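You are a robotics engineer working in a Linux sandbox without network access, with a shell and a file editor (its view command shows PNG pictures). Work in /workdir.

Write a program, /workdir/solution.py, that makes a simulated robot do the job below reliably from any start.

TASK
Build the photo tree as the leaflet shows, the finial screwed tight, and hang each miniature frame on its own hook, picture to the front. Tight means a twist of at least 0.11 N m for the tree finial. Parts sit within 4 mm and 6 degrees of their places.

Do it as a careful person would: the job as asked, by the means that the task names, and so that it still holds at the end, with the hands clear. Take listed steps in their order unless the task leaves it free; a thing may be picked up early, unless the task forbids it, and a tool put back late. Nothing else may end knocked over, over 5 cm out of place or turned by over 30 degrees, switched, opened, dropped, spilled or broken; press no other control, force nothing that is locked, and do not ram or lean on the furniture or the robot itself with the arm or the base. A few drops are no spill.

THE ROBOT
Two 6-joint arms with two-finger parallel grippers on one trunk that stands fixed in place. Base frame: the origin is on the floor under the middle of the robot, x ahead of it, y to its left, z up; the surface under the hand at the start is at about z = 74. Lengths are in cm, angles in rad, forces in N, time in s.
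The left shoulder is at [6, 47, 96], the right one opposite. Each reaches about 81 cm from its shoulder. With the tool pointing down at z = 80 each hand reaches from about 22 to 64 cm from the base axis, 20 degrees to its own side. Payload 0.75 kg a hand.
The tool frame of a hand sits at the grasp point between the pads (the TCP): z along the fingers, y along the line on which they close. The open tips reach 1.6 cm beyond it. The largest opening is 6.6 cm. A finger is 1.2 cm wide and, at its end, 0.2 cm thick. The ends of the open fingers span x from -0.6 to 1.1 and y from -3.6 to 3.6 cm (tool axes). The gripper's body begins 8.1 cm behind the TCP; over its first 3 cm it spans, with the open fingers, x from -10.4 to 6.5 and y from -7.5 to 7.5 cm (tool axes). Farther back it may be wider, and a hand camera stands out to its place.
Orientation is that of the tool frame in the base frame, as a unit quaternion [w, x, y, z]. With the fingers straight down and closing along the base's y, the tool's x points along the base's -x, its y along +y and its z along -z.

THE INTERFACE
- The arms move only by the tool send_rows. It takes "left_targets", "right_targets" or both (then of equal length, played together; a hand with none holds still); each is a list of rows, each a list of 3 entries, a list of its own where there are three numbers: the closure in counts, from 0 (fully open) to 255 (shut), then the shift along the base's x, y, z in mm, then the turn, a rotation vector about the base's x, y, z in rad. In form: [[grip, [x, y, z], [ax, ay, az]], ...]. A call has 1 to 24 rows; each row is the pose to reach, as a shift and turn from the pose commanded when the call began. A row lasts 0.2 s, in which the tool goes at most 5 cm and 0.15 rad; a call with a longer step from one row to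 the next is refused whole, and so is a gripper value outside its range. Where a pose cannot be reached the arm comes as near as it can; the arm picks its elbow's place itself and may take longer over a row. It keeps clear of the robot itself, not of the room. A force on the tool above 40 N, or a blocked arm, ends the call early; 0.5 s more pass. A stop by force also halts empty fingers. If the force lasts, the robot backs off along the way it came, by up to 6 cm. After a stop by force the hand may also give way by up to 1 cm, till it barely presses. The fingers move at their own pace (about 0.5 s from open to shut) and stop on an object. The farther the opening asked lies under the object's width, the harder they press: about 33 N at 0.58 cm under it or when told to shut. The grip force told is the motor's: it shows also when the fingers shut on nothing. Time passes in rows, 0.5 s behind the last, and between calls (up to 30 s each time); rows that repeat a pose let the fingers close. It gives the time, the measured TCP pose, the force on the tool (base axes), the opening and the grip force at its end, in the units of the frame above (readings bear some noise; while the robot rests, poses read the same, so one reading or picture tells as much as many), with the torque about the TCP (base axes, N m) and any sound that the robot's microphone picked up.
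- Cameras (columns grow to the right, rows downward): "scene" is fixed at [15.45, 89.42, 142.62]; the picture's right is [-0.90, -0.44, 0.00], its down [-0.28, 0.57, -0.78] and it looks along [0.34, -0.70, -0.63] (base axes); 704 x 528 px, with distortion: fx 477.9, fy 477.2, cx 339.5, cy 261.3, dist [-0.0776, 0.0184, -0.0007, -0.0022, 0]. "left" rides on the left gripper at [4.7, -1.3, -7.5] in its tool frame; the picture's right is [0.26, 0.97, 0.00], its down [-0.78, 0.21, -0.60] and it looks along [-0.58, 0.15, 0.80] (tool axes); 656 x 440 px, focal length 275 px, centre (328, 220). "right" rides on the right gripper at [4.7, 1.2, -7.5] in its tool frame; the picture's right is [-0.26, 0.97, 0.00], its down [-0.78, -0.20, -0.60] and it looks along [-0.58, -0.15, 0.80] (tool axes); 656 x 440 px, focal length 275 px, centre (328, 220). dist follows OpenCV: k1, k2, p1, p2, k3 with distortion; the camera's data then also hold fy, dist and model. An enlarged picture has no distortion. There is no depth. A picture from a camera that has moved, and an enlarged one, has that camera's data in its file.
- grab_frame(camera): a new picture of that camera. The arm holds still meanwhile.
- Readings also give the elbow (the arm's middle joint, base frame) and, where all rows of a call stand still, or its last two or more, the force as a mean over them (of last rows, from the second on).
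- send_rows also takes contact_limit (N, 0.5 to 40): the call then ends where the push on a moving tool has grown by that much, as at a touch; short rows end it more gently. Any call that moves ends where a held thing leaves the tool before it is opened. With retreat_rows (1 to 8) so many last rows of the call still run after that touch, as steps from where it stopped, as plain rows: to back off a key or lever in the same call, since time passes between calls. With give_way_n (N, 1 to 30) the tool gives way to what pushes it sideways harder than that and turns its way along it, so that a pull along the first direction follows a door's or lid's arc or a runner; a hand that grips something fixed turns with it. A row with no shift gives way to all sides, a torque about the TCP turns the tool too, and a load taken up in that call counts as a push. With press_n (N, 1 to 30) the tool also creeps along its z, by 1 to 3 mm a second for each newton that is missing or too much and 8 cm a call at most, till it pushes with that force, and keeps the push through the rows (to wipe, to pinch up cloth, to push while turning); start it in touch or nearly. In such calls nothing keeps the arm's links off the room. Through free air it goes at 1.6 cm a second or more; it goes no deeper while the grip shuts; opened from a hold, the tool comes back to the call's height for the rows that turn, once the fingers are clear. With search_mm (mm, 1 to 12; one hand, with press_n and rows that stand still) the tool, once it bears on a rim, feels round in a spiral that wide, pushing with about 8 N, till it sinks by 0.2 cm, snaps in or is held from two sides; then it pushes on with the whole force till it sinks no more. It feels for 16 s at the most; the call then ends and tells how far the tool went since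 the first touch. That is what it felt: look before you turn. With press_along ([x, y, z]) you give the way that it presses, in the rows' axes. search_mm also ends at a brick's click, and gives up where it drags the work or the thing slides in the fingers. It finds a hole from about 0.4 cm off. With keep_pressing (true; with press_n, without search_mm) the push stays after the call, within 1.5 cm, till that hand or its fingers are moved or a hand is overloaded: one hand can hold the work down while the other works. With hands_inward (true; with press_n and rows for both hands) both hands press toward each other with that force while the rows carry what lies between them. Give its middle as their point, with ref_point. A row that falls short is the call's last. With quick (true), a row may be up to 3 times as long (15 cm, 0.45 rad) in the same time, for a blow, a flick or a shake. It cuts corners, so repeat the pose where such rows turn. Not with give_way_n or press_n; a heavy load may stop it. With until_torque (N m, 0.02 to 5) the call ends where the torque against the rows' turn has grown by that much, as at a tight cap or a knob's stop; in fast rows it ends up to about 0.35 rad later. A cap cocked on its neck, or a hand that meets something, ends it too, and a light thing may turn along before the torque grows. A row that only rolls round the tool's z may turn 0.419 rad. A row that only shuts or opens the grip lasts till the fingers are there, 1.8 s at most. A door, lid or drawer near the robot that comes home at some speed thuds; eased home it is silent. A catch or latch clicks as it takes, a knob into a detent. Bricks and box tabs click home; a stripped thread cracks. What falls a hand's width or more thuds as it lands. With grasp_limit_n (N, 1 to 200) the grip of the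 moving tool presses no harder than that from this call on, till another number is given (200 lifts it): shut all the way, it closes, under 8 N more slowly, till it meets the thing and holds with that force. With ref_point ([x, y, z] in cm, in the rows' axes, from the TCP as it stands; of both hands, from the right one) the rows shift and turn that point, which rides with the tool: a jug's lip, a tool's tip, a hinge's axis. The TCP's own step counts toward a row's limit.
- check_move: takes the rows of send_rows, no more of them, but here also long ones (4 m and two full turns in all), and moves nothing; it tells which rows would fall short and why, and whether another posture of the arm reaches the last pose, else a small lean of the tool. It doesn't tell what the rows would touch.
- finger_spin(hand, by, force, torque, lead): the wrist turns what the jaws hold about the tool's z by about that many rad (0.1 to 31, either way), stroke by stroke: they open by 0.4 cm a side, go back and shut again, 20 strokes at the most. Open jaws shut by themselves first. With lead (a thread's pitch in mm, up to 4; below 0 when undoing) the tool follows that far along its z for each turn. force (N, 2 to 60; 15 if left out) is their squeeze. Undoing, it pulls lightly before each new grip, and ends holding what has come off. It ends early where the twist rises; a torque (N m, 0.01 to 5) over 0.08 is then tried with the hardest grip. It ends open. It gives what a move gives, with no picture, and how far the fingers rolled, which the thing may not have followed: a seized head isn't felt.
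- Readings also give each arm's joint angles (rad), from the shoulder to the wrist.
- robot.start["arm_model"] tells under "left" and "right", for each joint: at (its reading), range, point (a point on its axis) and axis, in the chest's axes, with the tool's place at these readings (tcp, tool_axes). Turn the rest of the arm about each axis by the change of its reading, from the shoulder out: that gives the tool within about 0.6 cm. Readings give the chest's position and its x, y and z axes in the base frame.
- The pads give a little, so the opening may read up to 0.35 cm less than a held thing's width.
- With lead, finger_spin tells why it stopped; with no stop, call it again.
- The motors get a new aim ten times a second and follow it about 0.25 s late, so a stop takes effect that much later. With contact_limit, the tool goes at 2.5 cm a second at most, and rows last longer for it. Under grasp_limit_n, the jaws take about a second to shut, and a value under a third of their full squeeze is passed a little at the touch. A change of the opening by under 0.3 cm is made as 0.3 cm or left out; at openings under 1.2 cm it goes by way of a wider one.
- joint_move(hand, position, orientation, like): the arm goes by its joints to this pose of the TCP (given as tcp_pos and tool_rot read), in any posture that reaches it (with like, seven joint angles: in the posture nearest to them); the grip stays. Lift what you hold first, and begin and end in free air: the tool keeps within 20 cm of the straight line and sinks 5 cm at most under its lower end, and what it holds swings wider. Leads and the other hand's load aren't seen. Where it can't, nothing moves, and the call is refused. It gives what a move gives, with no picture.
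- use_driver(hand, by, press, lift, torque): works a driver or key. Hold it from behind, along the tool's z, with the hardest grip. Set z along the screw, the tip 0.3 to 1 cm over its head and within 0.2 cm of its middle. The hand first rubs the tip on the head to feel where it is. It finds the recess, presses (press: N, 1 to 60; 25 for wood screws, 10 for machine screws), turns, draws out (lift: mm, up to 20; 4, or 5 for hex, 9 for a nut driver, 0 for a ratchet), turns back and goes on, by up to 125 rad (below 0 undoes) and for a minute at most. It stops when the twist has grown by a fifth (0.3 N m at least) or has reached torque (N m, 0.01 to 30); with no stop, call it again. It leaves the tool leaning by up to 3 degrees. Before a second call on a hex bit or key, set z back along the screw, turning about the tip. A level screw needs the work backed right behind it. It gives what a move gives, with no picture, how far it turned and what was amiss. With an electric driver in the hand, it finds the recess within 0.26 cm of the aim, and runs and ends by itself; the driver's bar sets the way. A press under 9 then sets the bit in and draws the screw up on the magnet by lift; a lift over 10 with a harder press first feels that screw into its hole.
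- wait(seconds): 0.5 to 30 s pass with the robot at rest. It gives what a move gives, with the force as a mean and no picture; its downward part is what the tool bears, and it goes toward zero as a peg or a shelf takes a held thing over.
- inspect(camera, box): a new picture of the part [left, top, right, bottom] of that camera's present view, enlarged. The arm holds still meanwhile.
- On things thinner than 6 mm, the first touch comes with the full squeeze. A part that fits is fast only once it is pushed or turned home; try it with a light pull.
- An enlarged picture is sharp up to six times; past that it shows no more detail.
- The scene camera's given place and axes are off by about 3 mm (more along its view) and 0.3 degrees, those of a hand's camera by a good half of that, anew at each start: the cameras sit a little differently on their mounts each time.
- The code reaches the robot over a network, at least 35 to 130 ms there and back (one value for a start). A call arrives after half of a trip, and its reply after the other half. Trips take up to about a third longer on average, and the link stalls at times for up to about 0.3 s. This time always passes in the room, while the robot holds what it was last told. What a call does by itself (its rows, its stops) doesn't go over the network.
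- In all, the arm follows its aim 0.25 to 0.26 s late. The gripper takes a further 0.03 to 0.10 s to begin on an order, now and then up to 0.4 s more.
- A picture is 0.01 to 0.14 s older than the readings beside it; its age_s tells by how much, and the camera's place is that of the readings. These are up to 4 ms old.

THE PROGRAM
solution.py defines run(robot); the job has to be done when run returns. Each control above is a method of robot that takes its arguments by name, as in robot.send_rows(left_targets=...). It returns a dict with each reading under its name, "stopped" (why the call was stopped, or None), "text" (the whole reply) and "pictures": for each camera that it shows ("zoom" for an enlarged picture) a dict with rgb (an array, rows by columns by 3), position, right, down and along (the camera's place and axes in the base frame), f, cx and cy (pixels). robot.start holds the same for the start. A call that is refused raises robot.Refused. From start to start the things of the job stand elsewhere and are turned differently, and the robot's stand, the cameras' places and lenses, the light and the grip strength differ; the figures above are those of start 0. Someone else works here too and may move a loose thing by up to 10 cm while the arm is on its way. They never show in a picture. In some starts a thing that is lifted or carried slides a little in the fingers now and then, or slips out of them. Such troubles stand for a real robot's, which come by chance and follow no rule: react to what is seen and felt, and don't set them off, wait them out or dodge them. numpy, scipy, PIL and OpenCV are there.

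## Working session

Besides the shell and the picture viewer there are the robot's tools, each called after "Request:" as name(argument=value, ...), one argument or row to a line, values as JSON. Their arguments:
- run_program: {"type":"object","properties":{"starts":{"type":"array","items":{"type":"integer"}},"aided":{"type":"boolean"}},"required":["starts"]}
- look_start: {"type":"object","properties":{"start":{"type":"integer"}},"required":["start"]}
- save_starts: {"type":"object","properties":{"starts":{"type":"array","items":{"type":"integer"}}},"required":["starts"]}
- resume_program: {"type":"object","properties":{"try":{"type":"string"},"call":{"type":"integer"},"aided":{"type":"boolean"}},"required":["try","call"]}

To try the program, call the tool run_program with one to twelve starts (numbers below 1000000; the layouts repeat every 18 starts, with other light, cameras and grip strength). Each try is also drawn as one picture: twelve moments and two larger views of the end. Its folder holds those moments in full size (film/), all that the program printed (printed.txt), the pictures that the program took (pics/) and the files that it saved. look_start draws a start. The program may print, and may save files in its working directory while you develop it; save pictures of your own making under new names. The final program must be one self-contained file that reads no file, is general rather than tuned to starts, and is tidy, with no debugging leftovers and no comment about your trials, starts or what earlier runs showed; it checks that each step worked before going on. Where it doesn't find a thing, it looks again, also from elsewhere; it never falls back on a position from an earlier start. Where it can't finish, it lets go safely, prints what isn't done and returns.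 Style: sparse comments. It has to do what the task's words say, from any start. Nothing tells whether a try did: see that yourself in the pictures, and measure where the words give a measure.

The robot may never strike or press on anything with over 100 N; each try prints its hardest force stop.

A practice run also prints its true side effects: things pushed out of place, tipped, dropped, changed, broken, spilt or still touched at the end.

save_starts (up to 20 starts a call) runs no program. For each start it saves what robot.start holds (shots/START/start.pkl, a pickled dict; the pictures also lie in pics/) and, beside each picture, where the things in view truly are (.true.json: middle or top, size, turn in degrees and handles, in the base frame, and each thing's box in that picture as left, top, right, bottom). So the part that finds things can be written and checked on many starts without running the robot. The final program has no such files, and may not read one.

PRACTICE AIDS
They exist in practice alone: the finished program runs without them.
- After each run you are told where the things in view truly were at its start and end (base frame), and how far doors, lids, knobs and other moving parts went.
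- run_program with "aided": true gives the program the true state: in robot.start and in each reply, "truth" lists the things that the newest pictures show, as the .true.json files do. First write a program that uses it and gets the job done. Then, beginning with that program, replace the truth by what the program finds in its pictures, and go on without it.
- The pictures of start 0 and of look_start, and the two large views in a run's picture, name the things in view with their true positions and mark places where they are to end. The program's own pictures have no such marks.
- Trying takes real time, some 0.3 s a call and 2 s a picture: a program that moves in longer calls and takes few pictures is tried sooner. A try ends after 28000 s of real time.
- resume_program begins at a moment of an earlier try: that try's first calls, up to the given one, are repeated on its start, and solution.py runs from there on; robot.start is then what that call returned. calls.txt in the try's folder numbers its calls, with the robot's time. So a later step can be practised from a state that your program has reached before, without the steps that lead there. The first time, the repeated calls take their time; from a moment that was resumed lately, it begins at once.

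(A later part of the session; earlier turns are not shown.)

```bash
cd /workdir; sed -n 290,570p src/j_job.py
```

```text
        owner, height, depth = STACK[name]
        square = 90 * round((yaw_of(self.foot.T) - yaw_of(parts[owner].T)) / 90)
        turns = (0, 90, 180, 270) if parts[name].kind == "trunk" else (0,)
        return [peg(parts[owner], shift(z=height) @ turn(Z, square + a), depth, 3 * (a > 0)) for a in turns]

    def rehearse(self, site, bound):
        """What the job would cost with the foot at this site. The steps that are most often cramped come first."""
        kept, whole = [(t, t.parent, t.local) for t in self.things], 0
        for name in ("finial", "plate", "threaded trunk", "middle", "long", *HOOKS):
            self.foot.local = site
            for earlier in ORDER[:ORDER.index(name)]:
                goal = self.goals_for(earlier)[0]
                self.parts[earlier].parent, self.parts[earlier].local = goal.owner, goal.seat
            found = self.plan(self.parts[name], self.goals_for(name), [])
            whole += found[-1] * (1.5 if name == "plate" else 0.5) if found else 60
            if name == "finial":
                whole += min(1.5 * self.spinner(self.goals_for(name)[0].T)[0], 100)
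            for thing, parent, local in kept:
                thing.parent, thing.local = parent, local
            if whole > bound:
                break
        return whole

    def choose_site(self):
        """Where the foot should stand so that both arms reach what they have to."""
        room = Room(self, self.left, [t for t in self.things if t.kind != "board"])
        best, least, front = self.foot.T, np.inf, max(self.table.T[0, 3] + 7.2, 36.5)
        for x, reach, yaw in grid(front + np.array([0, 1.5, 3]), (51, 52, 50, 52.6, 49), (20, 12)):
            y = self.left.shoulder[1] - np.sqrt(max(reach ** 2 - (x - self.left.shoulder[0]) ** 2, 0))
            site = pose((x, y, TABLE)) @ turn(Z, yaw - 90)
            if room.to_things(FOOT, site, 1) > 0.7:
                cost = self.rehearse(site, least - yaw / 5) + yaw / 5
                note("site", x, y, yaw, f"{cost:.1f}")  #D
                if cost < least:
                    best, least = site, cost
        return best

    def spinner(self, T):
        """Cost, arm and grasp for turning a finial at this pose: upright, the wrist wound back for a stroke."""
        options = []
        for arm in self.arms:
            grasp = Grasp(Z * 2.0, X, -Z, 0, 2.56, 0, 0.9, pinch=Z * 0.7)
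            wound = np.nan_to_num(arm.angles(T @ grasp.T)[0, 5]) * arm.side - STROKE / 2
            grasp.T = grasp.T @ turn(Z, wound / DEG)
            options.append((arm.strain(np.array([T @ grasp.T @ shift(z=-back) for back in (0, 2.6)])).max(0)[0], arm, grasp))
        return min(options, key=lambda option: option[0])

    def stroke(self, arm, steps):
        """Turn the gripped finial by one stroke of the wrist. Tells whether it came tight."""
        twists = [0, 0]
        for _ in range(steps):
            arm.roll(STROKE / steps, 0.1 / steps)
            twists.append(arm.twist())
            if twists[-1] > 0.26 or min(twists[-3:]) > 0.17:
                note("tight", np.round(twists[2:], 2))  #D
                return True
        note("stroke", np.round(twists[2:], 2), arm.opening)  #D
        return False

    def screw(self):
        finial = self.parts["finial"]
        _, arm, grasp = self.spinner(finial.T)
        self.grip(arm, finial, grasp, [], 2.6, squeeze=24)
        try:
            for _ in range(16):
                wound = arm.q[5]
                if self.stroke(arm, 3 if finial.local[2, 3] > TRUNK_TOP + HUB_TOP + 0.2 else 15):
                    snap(self, "tight")  #D
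                    return self.untwist(arm)
                arm.jaws(grasp.wide)
                arm.roll((arm.q[5] - wound) * arm.side)
                finial.nudge(np.r_[0, 0, -0.07 * (finial.local[2, 3] > TRUNK_TOP + HUB_TOP), 0, 0, 0])
                finial.loosen(spread(0.02, 0.06, 0.3, 0))
                self.stir(0.2, 1.5)
                self.watch(arm, close_to(finial, 0 * Z, 3.3), [finial], False)
                note("finial at", np.round(finial.local[:3, 3] - Z * 7.5, 2), mm(gap(arm.T, finial.T @ grasp.T)), self.twists())  #D
                arm.settle(finial.T @ grasp.T, 0.12)
                arm.jaws(0)
            raise Trouble("the finial does not come tight")
        finally:
            self.let_go(arm, grasp.wide + 0.7, 2.6)

    def untwist(self, arm):
        """Tightening winds up the play in the stem. Rock the finial till the branches are square with the foot."""
        arm.roll(-0.5)
        self.stir(0.3, 3)
        for aim in (8, -4, 0, 0):
            self.look(self.scene, np.vstack([outline_of(self.parts[name]) for name in KNOTS]))
            self.look(arm.camera)
            angle = np.clip(self.twists()[-1] - aim, -20, 20)
            note("twists", self.twists(), arm.twist())  #D
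            arm.roll(angle * DEG)
            for name in ("lower trunk", "upper trunk", "threaded trunk"):
                self.parts[name].nudge(np.r_[0, 0, 0, 0, 0, -angle * DEG / 3])
            self.stir(0.2, 0.5 + abs(angle) / 8)
        note("twists", self.twists(), arm.twist())  #D

    def drag(self, goal):
        """Slide the foot by its tenon toward the goal. It is too heavy to lift."""
        foot, d = self.foot, gap(goal, self.foot.T)
        start, *stops = [Berth("table", self.table, inv(self.table.T) @ nudged(foot.T, d * share), [0 * Z], 15 * (1 - share))
                         for share in (0, 1, 0.8, 0.6, 0.4, 0.2)]
        planner = Planner(self, foot)
        for _, grasp in planner.options:
            grasp.cost -= abs(unit(d[:3]) @ (foot.T @ grasp.T)[:3, 1])
        found = planner.plan(start, stops)
        if not found:
            raise Trouble("the foot is out of reach")
        arm, grasp, goal = *found[:2], found[2].T
        self.grip(arm, foot, grasp, [goal])
        foot.pass_to(arm, spread(0.1, 0.01, 0.1, 1))
        try:
            for _ in range(3):
                d = gap(goal, foot.T) * (1, 1, 1, 0, 0, 1)
                if norm(d[:2]) > 0.4:
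                    arm.line(nudged(foot.T, d) @ inv(foot.local), 0.8, touching=True)
                    note("drag", mm(gap(foot.T, goal)), arm.reply[arm.name + "_wrist_force"], arm.opening)  #D
            arm.slack_off()
        finally:
            foot.put(None, pose(np.r_[foot.T[:2, 3], TABLE], levelled(foot.T)), np.zeros(6))
            self.let_go(arm, grasp.wide)
            self.lose(foot)
        if not self.pin_down(foot, foot.T, []):
            raise Missing(foot)
        note("foot", mm(gap(foot.T, goal)))  #D

    def place_foot(self):
        self.site = self.choose_site() if self.site is None else self.site
        for _ in range(4):
            d = gap(self.site, self.foot.T)
            if norm(d[:2]) < 0.8 and abs(d[5]) < 4 * DEG:
                return
            sweep = [nudged(self.foot.T, d * share) for share in np.linspace(0.1, 1, 10)]
            for part in [t for t in self.things if t.parent is None and t.kind not in ("board", "foot")]:
                if in_way(part.model, part.T, sweep, 0.8):
                    self.set_down(*self.bring(part, self.free_spots(part, sweep)))
            self.drag(self.site)

    def seated(self, name):
        part, point = self.parts[name], pose(BAIL if name in HOOKS else 0 * Z)
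        room = {"frame": (0.5, 1.3, 0.5, 20, 20, 35), "finial": (0.4, 0.4, 0.8, 12, 12, 360)}.get(part.kind, (0.3, 0.3, 0.3, 6, 6, 10))
        return part in self.things and any(
            part.parent is goal.owner and (abs(gap(part.local @ point, goal.seat @ point)) < room * spread(1, 1, 1, 1)).all()
            for goal in self.goals_for(name))

    def square_up(self):
        """Take the tree by its finial and set the stem upright, the branches square with the foot."""
        finial = self.parts["finial"]
        _, arm, grasp = self.spinner(finial.T)
        self.grip(arm, finial, grasp, [], 2.6, squeeze=24)
        try:
            tool = inv(finial.T) @ arm.T
            for name, (_, height, _) in STACK.items():
                self.parts[name].local = shift(z=height) @ turn(Z, yaw_of(self.parts[name].local))
            arm.settle(finial.T @ tool, 0.15, tries=3, touching=True)
            self.untwist(arm)
        finally:
            self.let_go(arm, grasp.wide + 0.7, 2.6)
        self.follow_tree(arm)

    def inspect(self):
        """Look the finished tree over from two sides. Tells whether it stands as it should."""
        self.stir(1, 1.5)
        self.review()
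        self.look(self.gaze(apply(self.foot.T, 16 * Z), 28) or self.scene)
        for arm in self.arms:
            self.park(arm)
        self.look(self.scene, np.vstack([outline_of(thing) for thing in self.tree()]))
        self.done = [name for name in self.done if name not in HOOKS or self.seated(name)]
        top = inv(self.foot.T) @ self.parts["finial"].T
        note("FINAL", np.round(top[:2, 3], 2), self.twists(), self.done[-6:])  #D
        if norm(top[:2, 3]) > 0.3 or abs(self.twists()).max() > 3.5:
            self.square_up()
            return False
        return set(ORDER) <= set(self.done)

    def mount(self, name):
        if not self.seated(name):
            self.set_down(*self.bring(self.parts[name], self.goals_for(name)))
        if not self.seated(name):
            raise Trouble(f"the {name} does not sit right")
        if name == "finial":
            snap(self, "on stud")  #D
            self.screw()

    def relocate(self, thing):
        """Find a thing again, first near its last place."""
        note("RELOCATE", thing.name)  #D
        centre = apply(thing.T, thing.model.centre)
        berths = self.homes(thing) + [thing.berth] * bool(thing.berth)
        if thing.name in ORDER and all(name in self.done for name in ORDER[:min(ORDER.index(thing.name), len(STACK))]):
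            berths += self.goals_for(thing.name) + (self.stops_for(thing) if thing.kind in ("frame", "plate") else [])
        near = [apply(berth.T, thing.model.centre) for berth in berths]
        self.locate(thing, [np.vstack([patch(centre, 13)] + [p for p in near if norm((p - centre)[:2]) < 13])], berths)
        if thing.name in self.done and (thing is self.foot and not self.tree() or thing is not self.foot and not self.seated(thing.name)):
            self.done.remove(thing.name)

    def review(self):
        """Look over the whole workplace and find what is no longer where it was."""
        for thing in self.things:
            if thing.parent not in self.arms:
                self.unsettle(thing, 0.15)
        amiss = []
        for group in ([t for t in self.things if t.T[1, 3] * side > -8] for side in (1, -1)):
            seen = self.look(self.scene, np.vstack([outline_of(t) for t in group]), 2)
            amiss += [t for t in group if t in seen and len(seen[t].P) > 12 and seen[t].match.mean() < 0.3 and t.parent not in self.arms]
            note("review", {t.name[:5]: f"{s.match.mean():.2f}" for t, s in seen.items() if s.match.mean() < 0.5})  #D
        for thing in sorted(set(amiss), key=lambda t: -t.model.radius * (1 + (t.kind in ("board", "foot")))):
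            seen = self.look(self.scene, outline_of(thing), 2)
            if thing in seen and seen[thing].match.mean() < 0.35:
                self.relocate(thing)

    def recover(self, trouble):
        """Get the hands free and learn how things stand."""
        for arm in self.arms:
            if arm.held and not arm.holds():
                part, arm.held = arm.held, None
                self.place(part, None, part.T, np.zeros(6))
                self.lose(part)
            if not arm.held and Room(self, arm).freedom(arm.true_angles(arm.q), arm.opening) < 1:
                self.let_go(arm, min(arm.opening + 0.6, OPEN), 3)
        if isinstance(trouble, Missing) and trouble.args[0].parent not in self.arms:
            self.lose(trouble.args[0])
        for arm in self.arms:
            self.park(arm)
        self.review()
        for thing in list(self.lost):
            self.relocate(thing)

    def work(self):
        """Go through the steps that are still to do."""
        for name in ["foot", *ORDER]:
            if name not in self.done:
                snap(self, name)  #D
                self.place_foot() if name == "foot" else self.mount(name)
                self.done.append(name)
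        for arm in self.arms:
            self.park(arm)

    def give_up(self):
        for arm in self.arms:
            with contextlib.suppress(Trouble, self.robot.Refused):
                if arm.held:
                    self.set_down(*self.bring(arm.held, self.free_spots(arm.held)))
            with contextlib.suppress(Trouble, self.robot.Refused):
                if arm.held:
                    self.let_go(arm, OPEN, 2)
                self.park(arm)
        print("Not done:", ", ".join(name for name in ORDER if name not in self.done) or "the tree does not stand square")

    def build(self):
        trouble, setbacks = None, []
        while setbacks.count(len(self.done)) < 6:
            try:
                if not self.surveyed:
                    self.survey()
                elif trouble:
                    self.recover(trouble)
                self.surveyed, trouble = True, None
                self.work()
                if self.inspect():
                    return
            except (Trouble, self.robot.Refused) as error:
                trouble = error
                note("TROUBLE", repr(error)[:200], getattr(error.args[0], "name", ""))  #D
                print("TROUBLE", _BASE + len(_LOG), self.done[-1:], getattr(error.args[0], "name", repr(error)[:100]))  #D
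                snap(self, "trouble")  #D
            setbacks.append(len(self.done))
        self.give_up()


def run(robot):
    Job(robot).build()
```

```bash
cd /workdir; cat src/i_find.py src/e_wide.py; cat dev/z_debug.py dev/x_drop.py dev/make.py
```

```text
# ---------------------------------------------------------------- finding things

RESTING = {"board": [np.eye(4)], "foot": [np.eye(4)],
           "trunk": [np.eye(4)] + [turn(X, 90) @ turn(Z, a) for a in (0, 30, 60)],
           "branch": [turn(X, a) for a in (0, 61, -113, 180)],
           "finial": [turn(X, a) for a in (0, 90, 72, 140, 180)],
           "frame": [turn(X, a) for a in (0, 90, -90)] + [turn(Y, a) for a in (90, -90)],
           "plate": [turn(X, a) for a in (0, -90)]}
PATTERNED = {"frame": 0.06, "plate": 0.15}
TABLE_AREA = grid(range(24, 78, 2), range(-58, 66, 2), [TABLE + 2])


def patch(point, radius):
    return TABLE_AREA[norm(TABLE_AREA[:, :2] - point[:2]) < radius]


def rest_on(model, R, height=0.0):
    return shift(z=height - (model.points @ R[2, :3]).min()) @ R


def outline_of(thing):
    return apply(thing.T, thing.model.points)


def pattern(picture, points, things):
    """How much the colour changes from point to point in this grid."""
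    u, depth = picture.project(points)
    rgb = cv2.GaussianBlur(picture.rgb.astype(np.float32), (0, 0), 0.5 + 0.04 * picture.f / depth.mean())
    colour, seen = np.log(pick(rgb.transpose(2, 0, 1), u) + 4), picture.shows(points.reshape(-1, 3), things).reshape(depth.shape)
    steps = [(abs(c[:, :-2] + c[:, 2:] - 2 * c[:, 1:-1]).max(0))[s[:-2] & s[2:]] for c, s in ((colour, seen), (colour.swapaxes(1, 2), seen.T))]
    return np.concatenate(steps).mean() if seen.mean() > 0.4 else np.nan


class Finder(Site):
    def __init__(self, robot):
        super().__init__(robot)
        self.branch_board = self.add("board", "branch board", BRANCH_BOARD)
        self.frame_board = self.add("board", "frame board", FRAME_BOARD)
        self.foot = self.add("foot", "foot", FOOT)
        kit = [("trunk", name, THREADED_TRUNK if name == "threaded trunk" else PLAIN_TRUNK) for name in TRUNK_SPOTS]
        kit += [("frame", *item) for item in FRAMES.items()] + [("branch", *item) for item in BRANCHES.items()]
        self.parts = {name: self.add(kind, name, model) for kind, name, model in kit + [("plate", "plate", PLATE), ("finial", "finial", FINIAL)]}
        self.parts["foot"] = self.foot

    def search(self, eye, area, margin=2):
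        """A picture of the area, ready to be searched. None if the camera sees too little of it."""
        if not eye or self.lens(eye).shows(area).sum() < min(0.3 * len(area), 20):
            return None
        picture = self.shoot(eye, area, margin)
        fit(self.belief, picture, self.things, self.things)
        return Search(picture, self.things, area) if picture.shows(area).any() else None

    def views(self, area):
        """Searches of the area: from the scene camera, then piece by piece from the hands."""
        for arm in self.arms:
            self.park(arm)
        yield self.search(self.scene, area)
        while len(area):
            target = area[(cdist(area, area) < 12).sum(1).argmax()]
            yield self.search(self.gaze(target, 30), patch(target, 18))
            area = area[norm(area - target) > 12]

    def candidates(self, thing, searches, rests, slop, count):
        model, loose = thing.model, thing.kind not in ("board", "foot")
        rests = [rest_on(model, R, 0.6 * loose) for R in rests]
        guesses = [search.guesses(model, rests, (0, 360) if loose else (-165, -15), count) for search in searches]
        return climb(searches, model, np.concatenate(guesses), slop, loose)

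    def locate(self, thing, areas=(), berths=()):
        """Find a thing: at one of these berths, in one of these areas, or else anywhere on the table."""
        self.lose(thing)
        for area in [*areas, TABLE_AREA]:
            for board in [t for t in self.things if t.kind == thing.kind == "board"]:
                area = area[board.model.depth(apply(inv(board.T), area)) > 7]
            for search in filter(None, self.views(area)):
                slop = 0.5 + thing.model.radius / 20
                found = self.candidates(thing, [search], RESTING[thing.kind], slop, 60000)
                if berths:
                    found += climb([search], thing.model, np.array([berth.T for berth in berths]), 0.4, True)
                for T, score in sorted(found, key=lambda option: -option[1])[:3]:
                    note("candidate", thing.name, np.round(T[:3, 3], 1), f"{score:.2f}", search.picture.eye.name)  #D
                    if score > 0.5 and self.pin_down(thing, T, berths):
                        return
        raise Trouble(f"the {thing.name} is nowhere to be seen")

    def pin_down(self, thing, T, berths):
        """Look closely where the thing seems to be, from two sides if possible, and settle on its pose."""
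        model, centre, loose = thing.model, apply(T, thing.model.centre), thing.kind not in ("board", "foot")
        area = np.vstack([apply(T, model.cloud[::9]), patch(centre, min(model.radius, 5) + 1)])
        searches = [self.search(self.scene, area)]
        if thing.kind != "board" or not searches[0]:
            searches.append(self.search(self.gaze(centre, 20 + model.radius / 2), area))
        searches = list(filter(None, searches))
        if not searches:
            return False
        slop = 0.3 + model.radius / 30
        found = [self.candidates(thing, searches, [R], slop, 12000)[0] for R in RESTING[thing.kind]]
        found = [(*option, None) for option in found + climb(searches, model, np.array([T] * 20), slop, loose)]
        for berth in berths:
            if norm(apply(berth.T, model.centre) - centre) < 5 + model.radius:
                T, score = climb(searches, model, np.array([berth.T] * 10), 0.3, True)[0]
                if norm(apply(T, model.points) - apply(berth.T, model.points)).mean() < 0.9:
                    found.append((berth.T, score + 0.03, berth))
        note("rests", [f"{tilt_of(T):.0f}:{score:.2f}{'b' * bool(b)}" for T, score, b in found], len(searches))  #D
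        T, score, berth = max(found, key=lambda option: option[1])
        least = 0.45 if thing.kind == "foot" else 0.6 if berth or len(searches) > 1 else 0.68
        if score < least or (thing.kind == "board" and not self.stock(thing, T, searches)):
            return False
        if berth:
            self.place(thing, berth.owner, berth.seat, spread(0.2, 0.3, 2, 4), berth)
        else:
            self.place(thing, None, T, spread(0.3, 0.3, 4, 4) if loose else spread(0.5, 0.02, 0.05, 3))
        sights = [fit(self.belief, search.picture, self.things, self.things).get(thing) for search in searches]
        note("pinned", thing.name, np.round(apply(thing.T, model.centre), 1), f"{yaw_of(thing.T):.0f} {tilt_of(thing.T):.0f}", [s and round(float(s.match.mean()), 2) for s in sights])  #D
        if thing.kind != "board" and max(s.match.mean() if s else 0 for s in sights) < 0.5:
            self.lose(thing)
        elif thing.kind in ("frame", "plate") and not berth:
            thing.tumbled = True
            self.read_face(thing, searches[-1].picture)
        return thing in self.things

    def read_face(self, part, picture):
        """A frame or the plate has the same outline either way round, but only its front is patterned."""
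        eye = unit(apply(inv(part.T), picture.eye.T[:3, 3]) - part.model.centre)
        side, others, flip = np.sign(eye[1]), [t for t in self.things if t is not part], np.eye(4)
        bands = [(1.5, 2.35), (0.45, 1.3)] if part.kind == "plate" else [(1.1, 4.8)]
        grids = [np.stack(np.meshgrid(np.arange(-1.5, 1.6, 0.2), [side * 0.2], np.arange(*band, 0.2)), -1)[0] for band in bands]
        busy = [pattern(picture, apply(part.T, points), others) for points in grids]
        note("face", part.name, np.round(eye, 2), np.round(busy, 3))  #D
        if abs(eye[1]) > 0.4 and np.isfinite(busy).all():
            front = max(busy) > PATTERNED[part.kind]
            if front == (side > 0):
                flip = turn(Z, 180)
            if front and np.argmax(busy):
                flip = flip @ pose(2 * part.model.centre) @ turn(Y, 180)
        self.turn_round(part, flip)

    def turn_round(self, part, flip):
        """Give a part another of the poses that look alike. What is known of its place stays."""
        before = part.axes()
        part.local = part.local @ flip
        F = np.eye(len(self.belief.cov))
        F[part.at, part.at] = np.linalg.solve(part.axes(), before)
        self.belief.cov = F @ self.belief.cov @ F.T

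    def load_of(self, board):
        """The parts that come on this board, and the places that it has for them."""
        names, spots = (TRUNK_SPOTS, TRUNK_SPOTS.values()) if board is self.branch_board else ([*HOOKS, "plate"], [*HOLDERS, PLATE_SPOT])
        return [self.parts[name] for name in names], np.array([shift(*at, BOARD_TOP) for at in spots])

    def stock(self, board, T, searches):
        """Place the parts that are seen standing on the board at this pose. Tells whether there are enough of them."""
        parts, seats = self.load_of(board)
        if set(parts) & set(self.things):
            return True
        scores = np.max([[search.score(part.model, T @ seats, 0.3) for part in parts] for search in searches], 0)
        pairs = [(i, k) for i, k in zip(*linear_sum_assignment(-scores)) if scores[i, k] > 0.52]
        note("stock", np.round(scores[linear_sum_assignment(-scores)], 2), [(parts[i].name[:3], int(k)) for i, k in pairs])  #D
        for i, k in pairs if len(pairs) > len(seats) / 2 else ():
            self.place(parts[i], board, seats[k], spread(0.1, 0.02, 0.4, 1.5))
        return len(pairs) > len(seats) / 2

    def restock(self, board):
        """Tell the parts on a board apart again, from close by."""
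        parts, seats = self.load_of(board)
        area = np.vstack([apply(board.T @ seat, parts[0].model.cloud[::9]) for seat in seats])
        pictures = [self.shoot(eye, area, 2) for eye in (self.gaze(area.mean(0), 24), self.scene) if eye]
        for picture in filter(None, pictures):
            fit(self.belief, picture, self.things, self.things)
        for part in parts:
            self.lose(part)
        self.stock(board, board.T, [Search(picture, self.things, area) for picture in pictures if picture and picture.shows(area).any()])

    def calibrate(self, arm, target):
        """Learn the arm's errors from two views of known things, and its camera's from the fingers."""
        for heading, opening in ((-20 * arm.side, OPEN), (-70 * arm.side, 2.0)):
            if self.gaze(target, 21, [arm], heading):
                arm.jaws(opening)
                self.look(arm.camera)
                arm.fingers.model = finger_model(arm.opening)
                picture = self.shoot(arm.camera, apply(arm.T, grid([0.3], (-opening / 2 - 0.8, opening / 2 + 0.8), (1.6, -1.5))))
                picture.blockers = []
                fit(self.belief, picture, [arm.fingers], [arm.fingers])
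                seen = self.look(arm.camera)
                note("calibrated", {t.name[:6]: f"{s.match.mean():.2f}" for t, s in seen.items()}, np.round(arm.error[:6] * 1000))  #D

    def find_edge(self):
        """Measure where the table begins in front of the foot."""
        y, xs = self.foot.T[1, 3], np.arange(18, self.foot.T[0, 3] - 7, 0.25)
        area = grid(xs, y + np.arange(-12, 13), [TABLE])
        search = self.search(self.gaze(np.array([28, y, TABLE]), 30), area)
        if not search:
            raise Trouble("the table's edge cannot be seen")
        u = search.picture.project(area)[0]
        votes = ((pick(search.chance("table"), u) - 0.5) * pick(search.free, u)).reshape(len(xs), -1).sum(1)
        self.table.local[:2, 3] = xs[::-1][np.cumsum(votes[::-1]).argmax()], y
        note("edge", self.table.local[:2, 3], self.foot.T[:2, 3])  #D

    def homes(self, thing):
        """The berths in which a part may have come."""
        if thing.kind == "branch":
            seat = shift(*SEATS[thing.name], BOARD_TOP + 1.2)
            return [Berth("table", self.branch_board, seat @ turn(Z, a), [Z * 3.0]) for a in (90, -90)]
        board = self.branch_board if thing.kind == "trunk" else self.frame_board
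        parts, seats = self.load_of(board)
        return [Berth("table", board, seat, [Z * 3.0]) for seat in seats if thing in parts]

    def survey(self):
        for board in (self.branch_board, self.frame_board):
            self.locate(board)
        self.calibrate(self.right, self.frame_board.T[:3, 3])
        self.calibrate(self.left, self.branch_board.T[:3, 3])
        self.restock(self.branch_board)
        self.locate(self.foot, [patch((self.branch_board.T + self.frame_board.T)[:3, 3] / 2, 20)])
        self.find_edge()
        for thing in list(self.lost):
            board = self.frame_board if thing.kind in ("frame", "plate") else self.branch_board
            self.locate(thing, [patch(board.T[:3, 3], 30)], self.homes(thing))
# ---------------------------------------------------------------- searching a picture for a part

class Search:
    """Scores poses of a model by the edges and colours of one picture, leaving out what known things cover."""

    def __init__(self, picture, things, area):
        self.picture, self.area, self.maps = picture, area, {}
        self.eye = picture.T[:3, 3]
        self.scale = picture.f / np.median(norm(area[picture.shows(area)] - self.eye))
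        tall = [(t.model, t.T, 0) for t in things if t.kind not in ("board", "foot")]
        self.free = self.uncovered(picture.blockers + tall + [(PLATFORM, np.eye(4), 0)])
        rgb = cv2.GaussianBlur(picture.rgb.astype(np.float32), (0, 0), 0.8)
        r, g, b = np.moveaxis(rgb / self.table_colour(rgb, things), -1, 0)
        bright = (r + g + b) / 3 + 0.1
        self.tint = np.stack([np.log(bright), (r - g) / bright, ((r + g) / 2 - b) / bright], -1)

    def table_colour(self, rgb, things):
        """Exposure differs from picture to picture, but the hue of the table stays, once a wide view has shown it."""
        picture, eye = self.picture, self.picture.eye
        rays = picture.rays(RANDOM.uniform(0, picture.size, (4000, 2)))
        floor = self.eye + rays * ((TABLE - self.eye[2]) / np.minimum(rays[:, 2:], -1e-3))
        floor = floor[(abs(floor[:, :2] - (55, 3)) < (25, 55)).all(1)]
        floor = floor[picture.shows(floor, things)]
        if len(floor) < 40:
            return rgb.mean((0, 1))
        bare = pick(rgb.transpose(2, 0, 1), picture.project(floor)[0]).T + 1
        if eye.white is None:
            eye.white = unit(np.median(bare[bare.sum(1) >= np.median(bare.sum(1))], 0))
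        alike = bare[norm(unit(bare) - eye.white) < 0.03]
        return eye.white * (np.percentile(norm(alike), 75) if len(alike) > 40 else 1.4 * np.percentile(norm(bare), 75))

    def uncovered(self, shapes):
        free = np.ones(self.picture.size[::-1], np.uint8)
        for model, T, _ in shapes:
            for solid in model.solids:
                u, z = self.picture.project(apply(T, solid.points if len(solid.points) > 8 else solid.surface(5)))
                if (z > 0.5).sum() > 2:
                    cv2.fillConvexPoly(free, cv2.convexHull(np.clip(u[z > 0.5], -9999, 9999).astype(np.int32)), 0)
        free[[0, -1]] = free[:, [0, -1]] = 0
        return cv2.erode(free, np.ones((3, 3)), iterations=int(0.15 * self.scale) + 1)

    @lru_cache(maxsize=16)
    def chance(self, stuff):
        """Per pixel, the chance that it shows this stuff rather than table, board or anything else."""
        odds = {name: np.exp(-0.5 * (((self.tint - STUFFS[name][:3]) / STUFFS[name][3:]) ** 2).sum(-1)) / np.prod(STUFFS[name][3:])
                for name in {stuff, "table", "wood"}}
        return (odds[stuff] / (sum(odds.values()) + 8)).astype(np.float32)

    @lru_cache(maxsize=4)
    def layers(self, model, grow):
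        plain = np.array([self.chance(list(STUFFS)[k]) for k in np.unique(model.stuff)])
        return plain, np.array([cv2.GaussianBlur(cv2.dilate(layer, np.ones((2 * grow + 1,) * 2)), (0, 0), 0.5 + grow / 2) for layer in plain])

    def score(self, model, T, slop, every=1):
        """From 0 to 1 for each pose; `slop` is how far off, in cm, an edge may be."""
        R, p = T[:, :3, :3].astype(np.float32), T[:, None, :3, 3].astype(np.float32)
        view = ((self.eye - p - (R @ model.centre)[:, None]) @ R)[:, 0] @ VIEWS.T
        P, along, out, stuff = (column[:, ::every][view.argmax(1)] for column in model.contours)
        u, ahead, beside = (self.picture.project(Q @ R.transpose(0, 2, 1) + p)[0] for Q in (P, P + along, P + out))
        edge = self.picture.edge_score(u, (ahead - u)[..., ::-1] * (1, -1), max(round(slop * self.scale / 2.5), 1))
        plain, grown = self.layers(model, int(slop * self.scale * 0.6 + 0.5))
        layer = np.searchsorted(np.unique(model.stuff), stuff)
        inside = pick(grown, u - 0.15 * (beside - u), layer)
        outside = pick(plain, u + (0.2 + 1.2 * slop) * (beside - u), layer) * out.any(-1)
        seen = pick(self.free, u)
        unseen = np.maximum(0.8 - seen.mean(1), 0)
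        return ((seen * (edge + inside * (1 - outside)) / 2).mean(1) + 0.3 * unseen) / (seen.mean(1) + unseen)

    def guesses(self, model, rests, yaws, count):
        """These resting poses, turned and moved so that a point of the outline meets the border of a patch of its stuff."""
        main = np.bincount(model.contours[3].ravel()).argmax()
        blob = (self.chance(list(STUFFS)[main]) > 0.5).astype(np.uint8)
        rays = self.picture.rays(np.argwhere((blob > cv2.erode(blob, None)) & (self.free > 0))[:, ::-1])
        spots = self.eye + rays * ((TABLE + 1.5 - self.eye[2]) / np.minimum(rays[:, 2:], -1e-3))
        rays = rays[cKDTree(self.area[:, :2]).query(spots[:, :2])[0] < 4]
        if not len(rays):
            return np.array(rests)
        rays, T = RANDOM.choice(rays, count), RANDOM.choice(rests, count)
        R = Rotation.from_rotvec(np.outer(RANDOM.uniform(*yaws, count) * DEG, Z)).as_matrix() @ T[:, :3, :3]
        view, k = (-(rays[:, None] @ R)[:, 0] @ VIEWS.T).argmax(1), RANDOM.integers(64, size=count)
        point = (R @ model.contours[0][view, k, :, None])[..., 0]
        T[:, :3, :3], T[:, :3, 3] = R, self.eye - point + rays * ((TABLE + T[:, 2, 3] + point[:, 2] - self.eye[2]) / rays[:, 2])[:, None]
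        return T[model.contours[3][view, k] == main]


def climb(searches, model, T, slop, loose):
    """Improve the most promising of these poses. Returns those at distinct places with their scores, best first."""
    def rate(poses, slop, every=1):
        return np.mean([search.score(model, poses, slop, every) for search in searches], 0)

    T = T[np.argsort(-rate(T, slop, 4))[:1200]]
    T = T[np.argsort(-rate(T, slop))[:100]]
    lever = np.array([norm(np.cross(model.points - model.centre, axis)).max() for axis in np.eye(3)])
    up, lowest = T[:, 2, :3], T[:, 2, 3] + (T[:, 2, :3] @ model.points[::5].T).min(1)
    for slop, keep in ((slop, 50), (slop * 0.6, 25), (slop * 0.35, 20), (slop * 0.2, 20)):
        for _ in range(7):
            d = RANDOM.normal(size=(len(T), 12, 6)) * np.linspace(0, slop, 12)[:, None] / np.r_[1, 1, 1, lever]
            d *= 1 if loose else np.array([1, 1, 0, 0, 0, 1])
            step = np.tile(np.eye(4), (len(T), 12, 1, 1))
            step[..., :3, :3] = Rotation.from_rotvec(d[..., 3:].reshape(-1, 3)).as_matrix().reshape(len(T), 12, 3, 3)
            step[..., :3, 3] = d[..., :3] + model.centre - step[..., :3, :3] @ model.centre
            tries = T[:, None] @ step
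            floats = tries[..., 2, 3] + (tries[..., 2, :3] @ model.points[::5].T).min(-1) - lowest[:, None]
            score = rate(tries.reshape(-1, 4, 4), slop).reshape(len(T), 12)
            score -= 0.01 * floats ** 2 + 0.15 * norm(tries[..., 2, :3] - up[:, None]) ** 2
            T, score = tries[np.arange(len(T)), score.argmax(1)], score.max(1)
        T, score, up, lowest = (column[np.argsort(-score)[:keep]] for column in (T, score, up, lowest))
    centres = T[:, :3] @ np.r_[model.centre, 1]
    return [(T[i], score[i]) for i in range(len(T)) if (norm(centres[:i] - centres[i]) > 2).all()]




import pickle as _pk, traceback as _tb, time as _time, io as _io, zlib as _z, base64 as _b64
_LOG, _NOTES, _FITS, _SNAPS = [], [], {}, {}
_BASE, _SNAP, _VERBOSE, _PICS = 0, None, False, [0]
def note(*a):
    s = f"[{_BASE + len(_LOG)}] " + " ".join(str(x) for x in a)
    _NOTES.append(s)
    if _VERBOSE: print(s)
def mm(d): return np.round(np.asarray(d) / spread(0.1, 0.1, 1, 1), 1)
np.set_printoptions(precision=2, suppress=True, linewidth=200)
def LAYOUT(robot): return robot.start["_layout"] if "_layout" in robot.start else _LAYOUT
def _named():
    out = {}
    for k, v in globals().items():
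        if isinstance(v, Model) or (isinstance(v, type) and v.__module__ == Model.__module__): out[k] = v
        if k in ("BRANCHES", "FRAMES"): out.update({k + n: m for n, m in v.items()})
    return out
def _dump(job):
    ids = {id(v): k for k, v in _named().items()}; ids[id(job.robot)] = "robot"
    class P(_pk.Pickler):
        def persistent_id(s, o): return ids.get(id(o)) or ("none" if isinstance(o, (Model, Picture)) else None)
    for a in job.arms: a.reply = {k: v for k, v in a.reply.items() if k != "pictures"}
    f = _io.BytesIO(); P(f).dump(job); return _z.compress(f.getvalue())
def _load(data, robot):
    names = dict(_named(), robot=robot, none=None)
    class U(_pk.Unpickler):
        def persistent_load(s, k): return names[k]
    return U(_io.BytesIO(_z.decompress(data))).load()
def snap(job, label=""):
    _SNAPS[_BASE + len(_LOG)] = _dump(job); note("SNAP", label)
class _Rec:
    def __init__(s, r): s._r = r; s.start = r.start; s.Refused = r.Refused
    def __getattr__(s, name):
        f = getattr(s._r, name)
        def call(**k):
            if len(_LOG) > 1500 or sum("nowhere" in l for l in _NOTES[-400:]) > 0: raise SystemError("enough")
            out = f(**k)
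            d = dict(out)
            if d.get("pictures"):
                _PICS[0] += 1
                for c in d["pictures"].values(): c["call"] = _BASE + len(_LOG) + 1; c["index"] = _PICS[0]
                d["pictures"] = {n: {a: b for a, b in c.items() if a != "rgb"} for n, c in d["pictures"].items()}
            _LOG.append((name, k, d))
            return out
        return call
_fit = fit
def fit(belief, picture, *a, **k):
    S = _fit(belief, picture, *a, **k)
    _FITS[_BASE + len(_LOG)] = (_PICS[0], picture.eye.name, [(t.name, picture.project(apply(t.T, s.P))[0].astype(np.float32), s.match.astype(np.float16)) for t, s in S.items()])
    return S
def _script(job): job.build()
_run = run
def run(robot):
    t = _time.time()
    try:
        if _SNAP: _script(_load(_b64.b64decode(_SNAP), _Rec(robot)))
        else: _run(_Rec(robot))
    except Exception:
        _e = " < ".join(f"{f.name}:{f.lineno}" for f in _tb.extract_tb(__import__("sys").exc_info()[2])[::-1][:6]) + " " + _tb.format_exc().splitlines()[-1][:200]; note("CRASH", _e); print("CRASH", _e)
    finally:
        _pk.dump((robot.start, _LOG), open("log.pkl", "wb"))
        _pk.dump((_BASE, _FITS, _SNAPS), open("fits.pkl", "wb"))
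        open("notes.txt", "w").write("\n".join(_NOTES) + "\n")
        print("calls", len(_LOG), "wall", round(_time.time() - t), "cpu", round(_time.process_time()))
Thing.pivot = Berth.pivot = None
Thing.tumbled = False

# lets parts fall on purpose, to exercise the recovery
_send0 = Arm.send
_R = np.random.default_rng()
_DROPS = {}
_CHANCE = {"trunk": 0.15, "branch": 0.15, "plate": 0.4, "finial": 0.3, "frame": 0.3}
_go0 = Site.go
def _go(self, arm, *a, **k):
    arm.moving = True
    try: return _go0(self, arm, *a, **k)
    finally: arm.moving = False
Site.go = _go
def _send(self, aims, **how):
    p = self.held
    if p and getattr(self, "moving", 0) and len(aims) > 6 and p.name not in _DROPS:
        _DROPS[p.name] = _R.random() < _CHANCE[p.kind]
        if _DROPS[p.name]:
            k = _R.integers(2, len(aims) - 2)
            _send0(self, aims[:k])
            self.count = round(np.interp(min(self.opening + 2, OPEN), *COUNTS))
            _send0(self, aims[k:k + 2]); self.dropped = True
            note("TESTDROP", p.name, np.round(p.T[:3, 3], 1)); print("TESTDROP", p.name, np.round(p.T[:3, 3]))
            raise Stopped("test drop")
    _send0(self, aims, **how)
Arm.send = _send
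# make.py [layout] [RUN:CALL] [extra.py]
import sys,base64; sys.path.insert(0,'/workdir/dev')
from common import *
def truth(s):
    out={}
    for k in (s,s+18):
        for f in glob.glob(f'/workdir/shots/{k}/pics/*.true.json'):
            for t in json.load(open(f))['things']: out.setdefault(t['name'],{a:t[a] for a in('centre','yaw','tilt')})
    if 'miniature board' not in out:
        spots=dict(zip(("purple", "red", "green", "blue", "yellow", "white"),[(x,y) for y in (1.05,9.57) for x in (-8.33,0,8.33)]))
        n=next(n for n in spots if n+' miniature frame' in out); t=out[n+' miniature frame']; a=np.radians(t['yaw']); x,y=spots[n]
        out['miniature board']=dict(centre=[float(t['centre'][0]-x*np.cos(a)+y*np.sin(a)),float(t['centre'][1]-x*np.sin(a)-y*np.cos(a)),74.8],yaw=t['yaw'],tilt=0)
    return out
def build(extra=''):
    return source()+open('/workdir/dev/z_debug.py').read()+extra
def snapshot(spec):
    run,call=spec.split(':'); return pickle.load(open(rundir(run)+'/fits.pkl','rb'))[2][int(call)]
if __name__=='__main__':
    extra=''
    for f in sys.argv[1:]:
        if f.isdigit(): L=int(f); extra+=f'\n_LAYOUT={L}\nTRUTH={{{L}:{truth(L)!r}}}\n'
        if ':' in f: extra+=f'\n_BASE={f.split(":")[1]}\n_SNAP={base64.b64encode(snapshot(f))!r}\n'
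        if f.endswith('.py'): extra+=open(f).read()
    open('/workdir/solution.py','w').write(build(extra))
```

```bash
cd /workdir; for s in 3 6 15; do echo == $s; ls runs/033_start$s; tail -5 runs/033_start$s/printed.txt | cut -c1-300; tail -3 runs/033_start$s/calls.txt | cut -c1-200; done
```

```text
== 3
calls.txt
film
film.png
pics
printed.txt
solution.py
5 10.8 s inspect
6 12.2 s inspect
7 13.5 s inspect
== 6
calls.txt
film
film.png
pics
printed.txt
solution.py
37 95.9 s inspect
38 105.3 s send_rows
39 105.5 s inspect
== 15
calls.txt
film
film.png
pics
printed.txt
solution.py
5 10.2 s inspect
6 11.6 s inspect
7 13.0 s inspect
```

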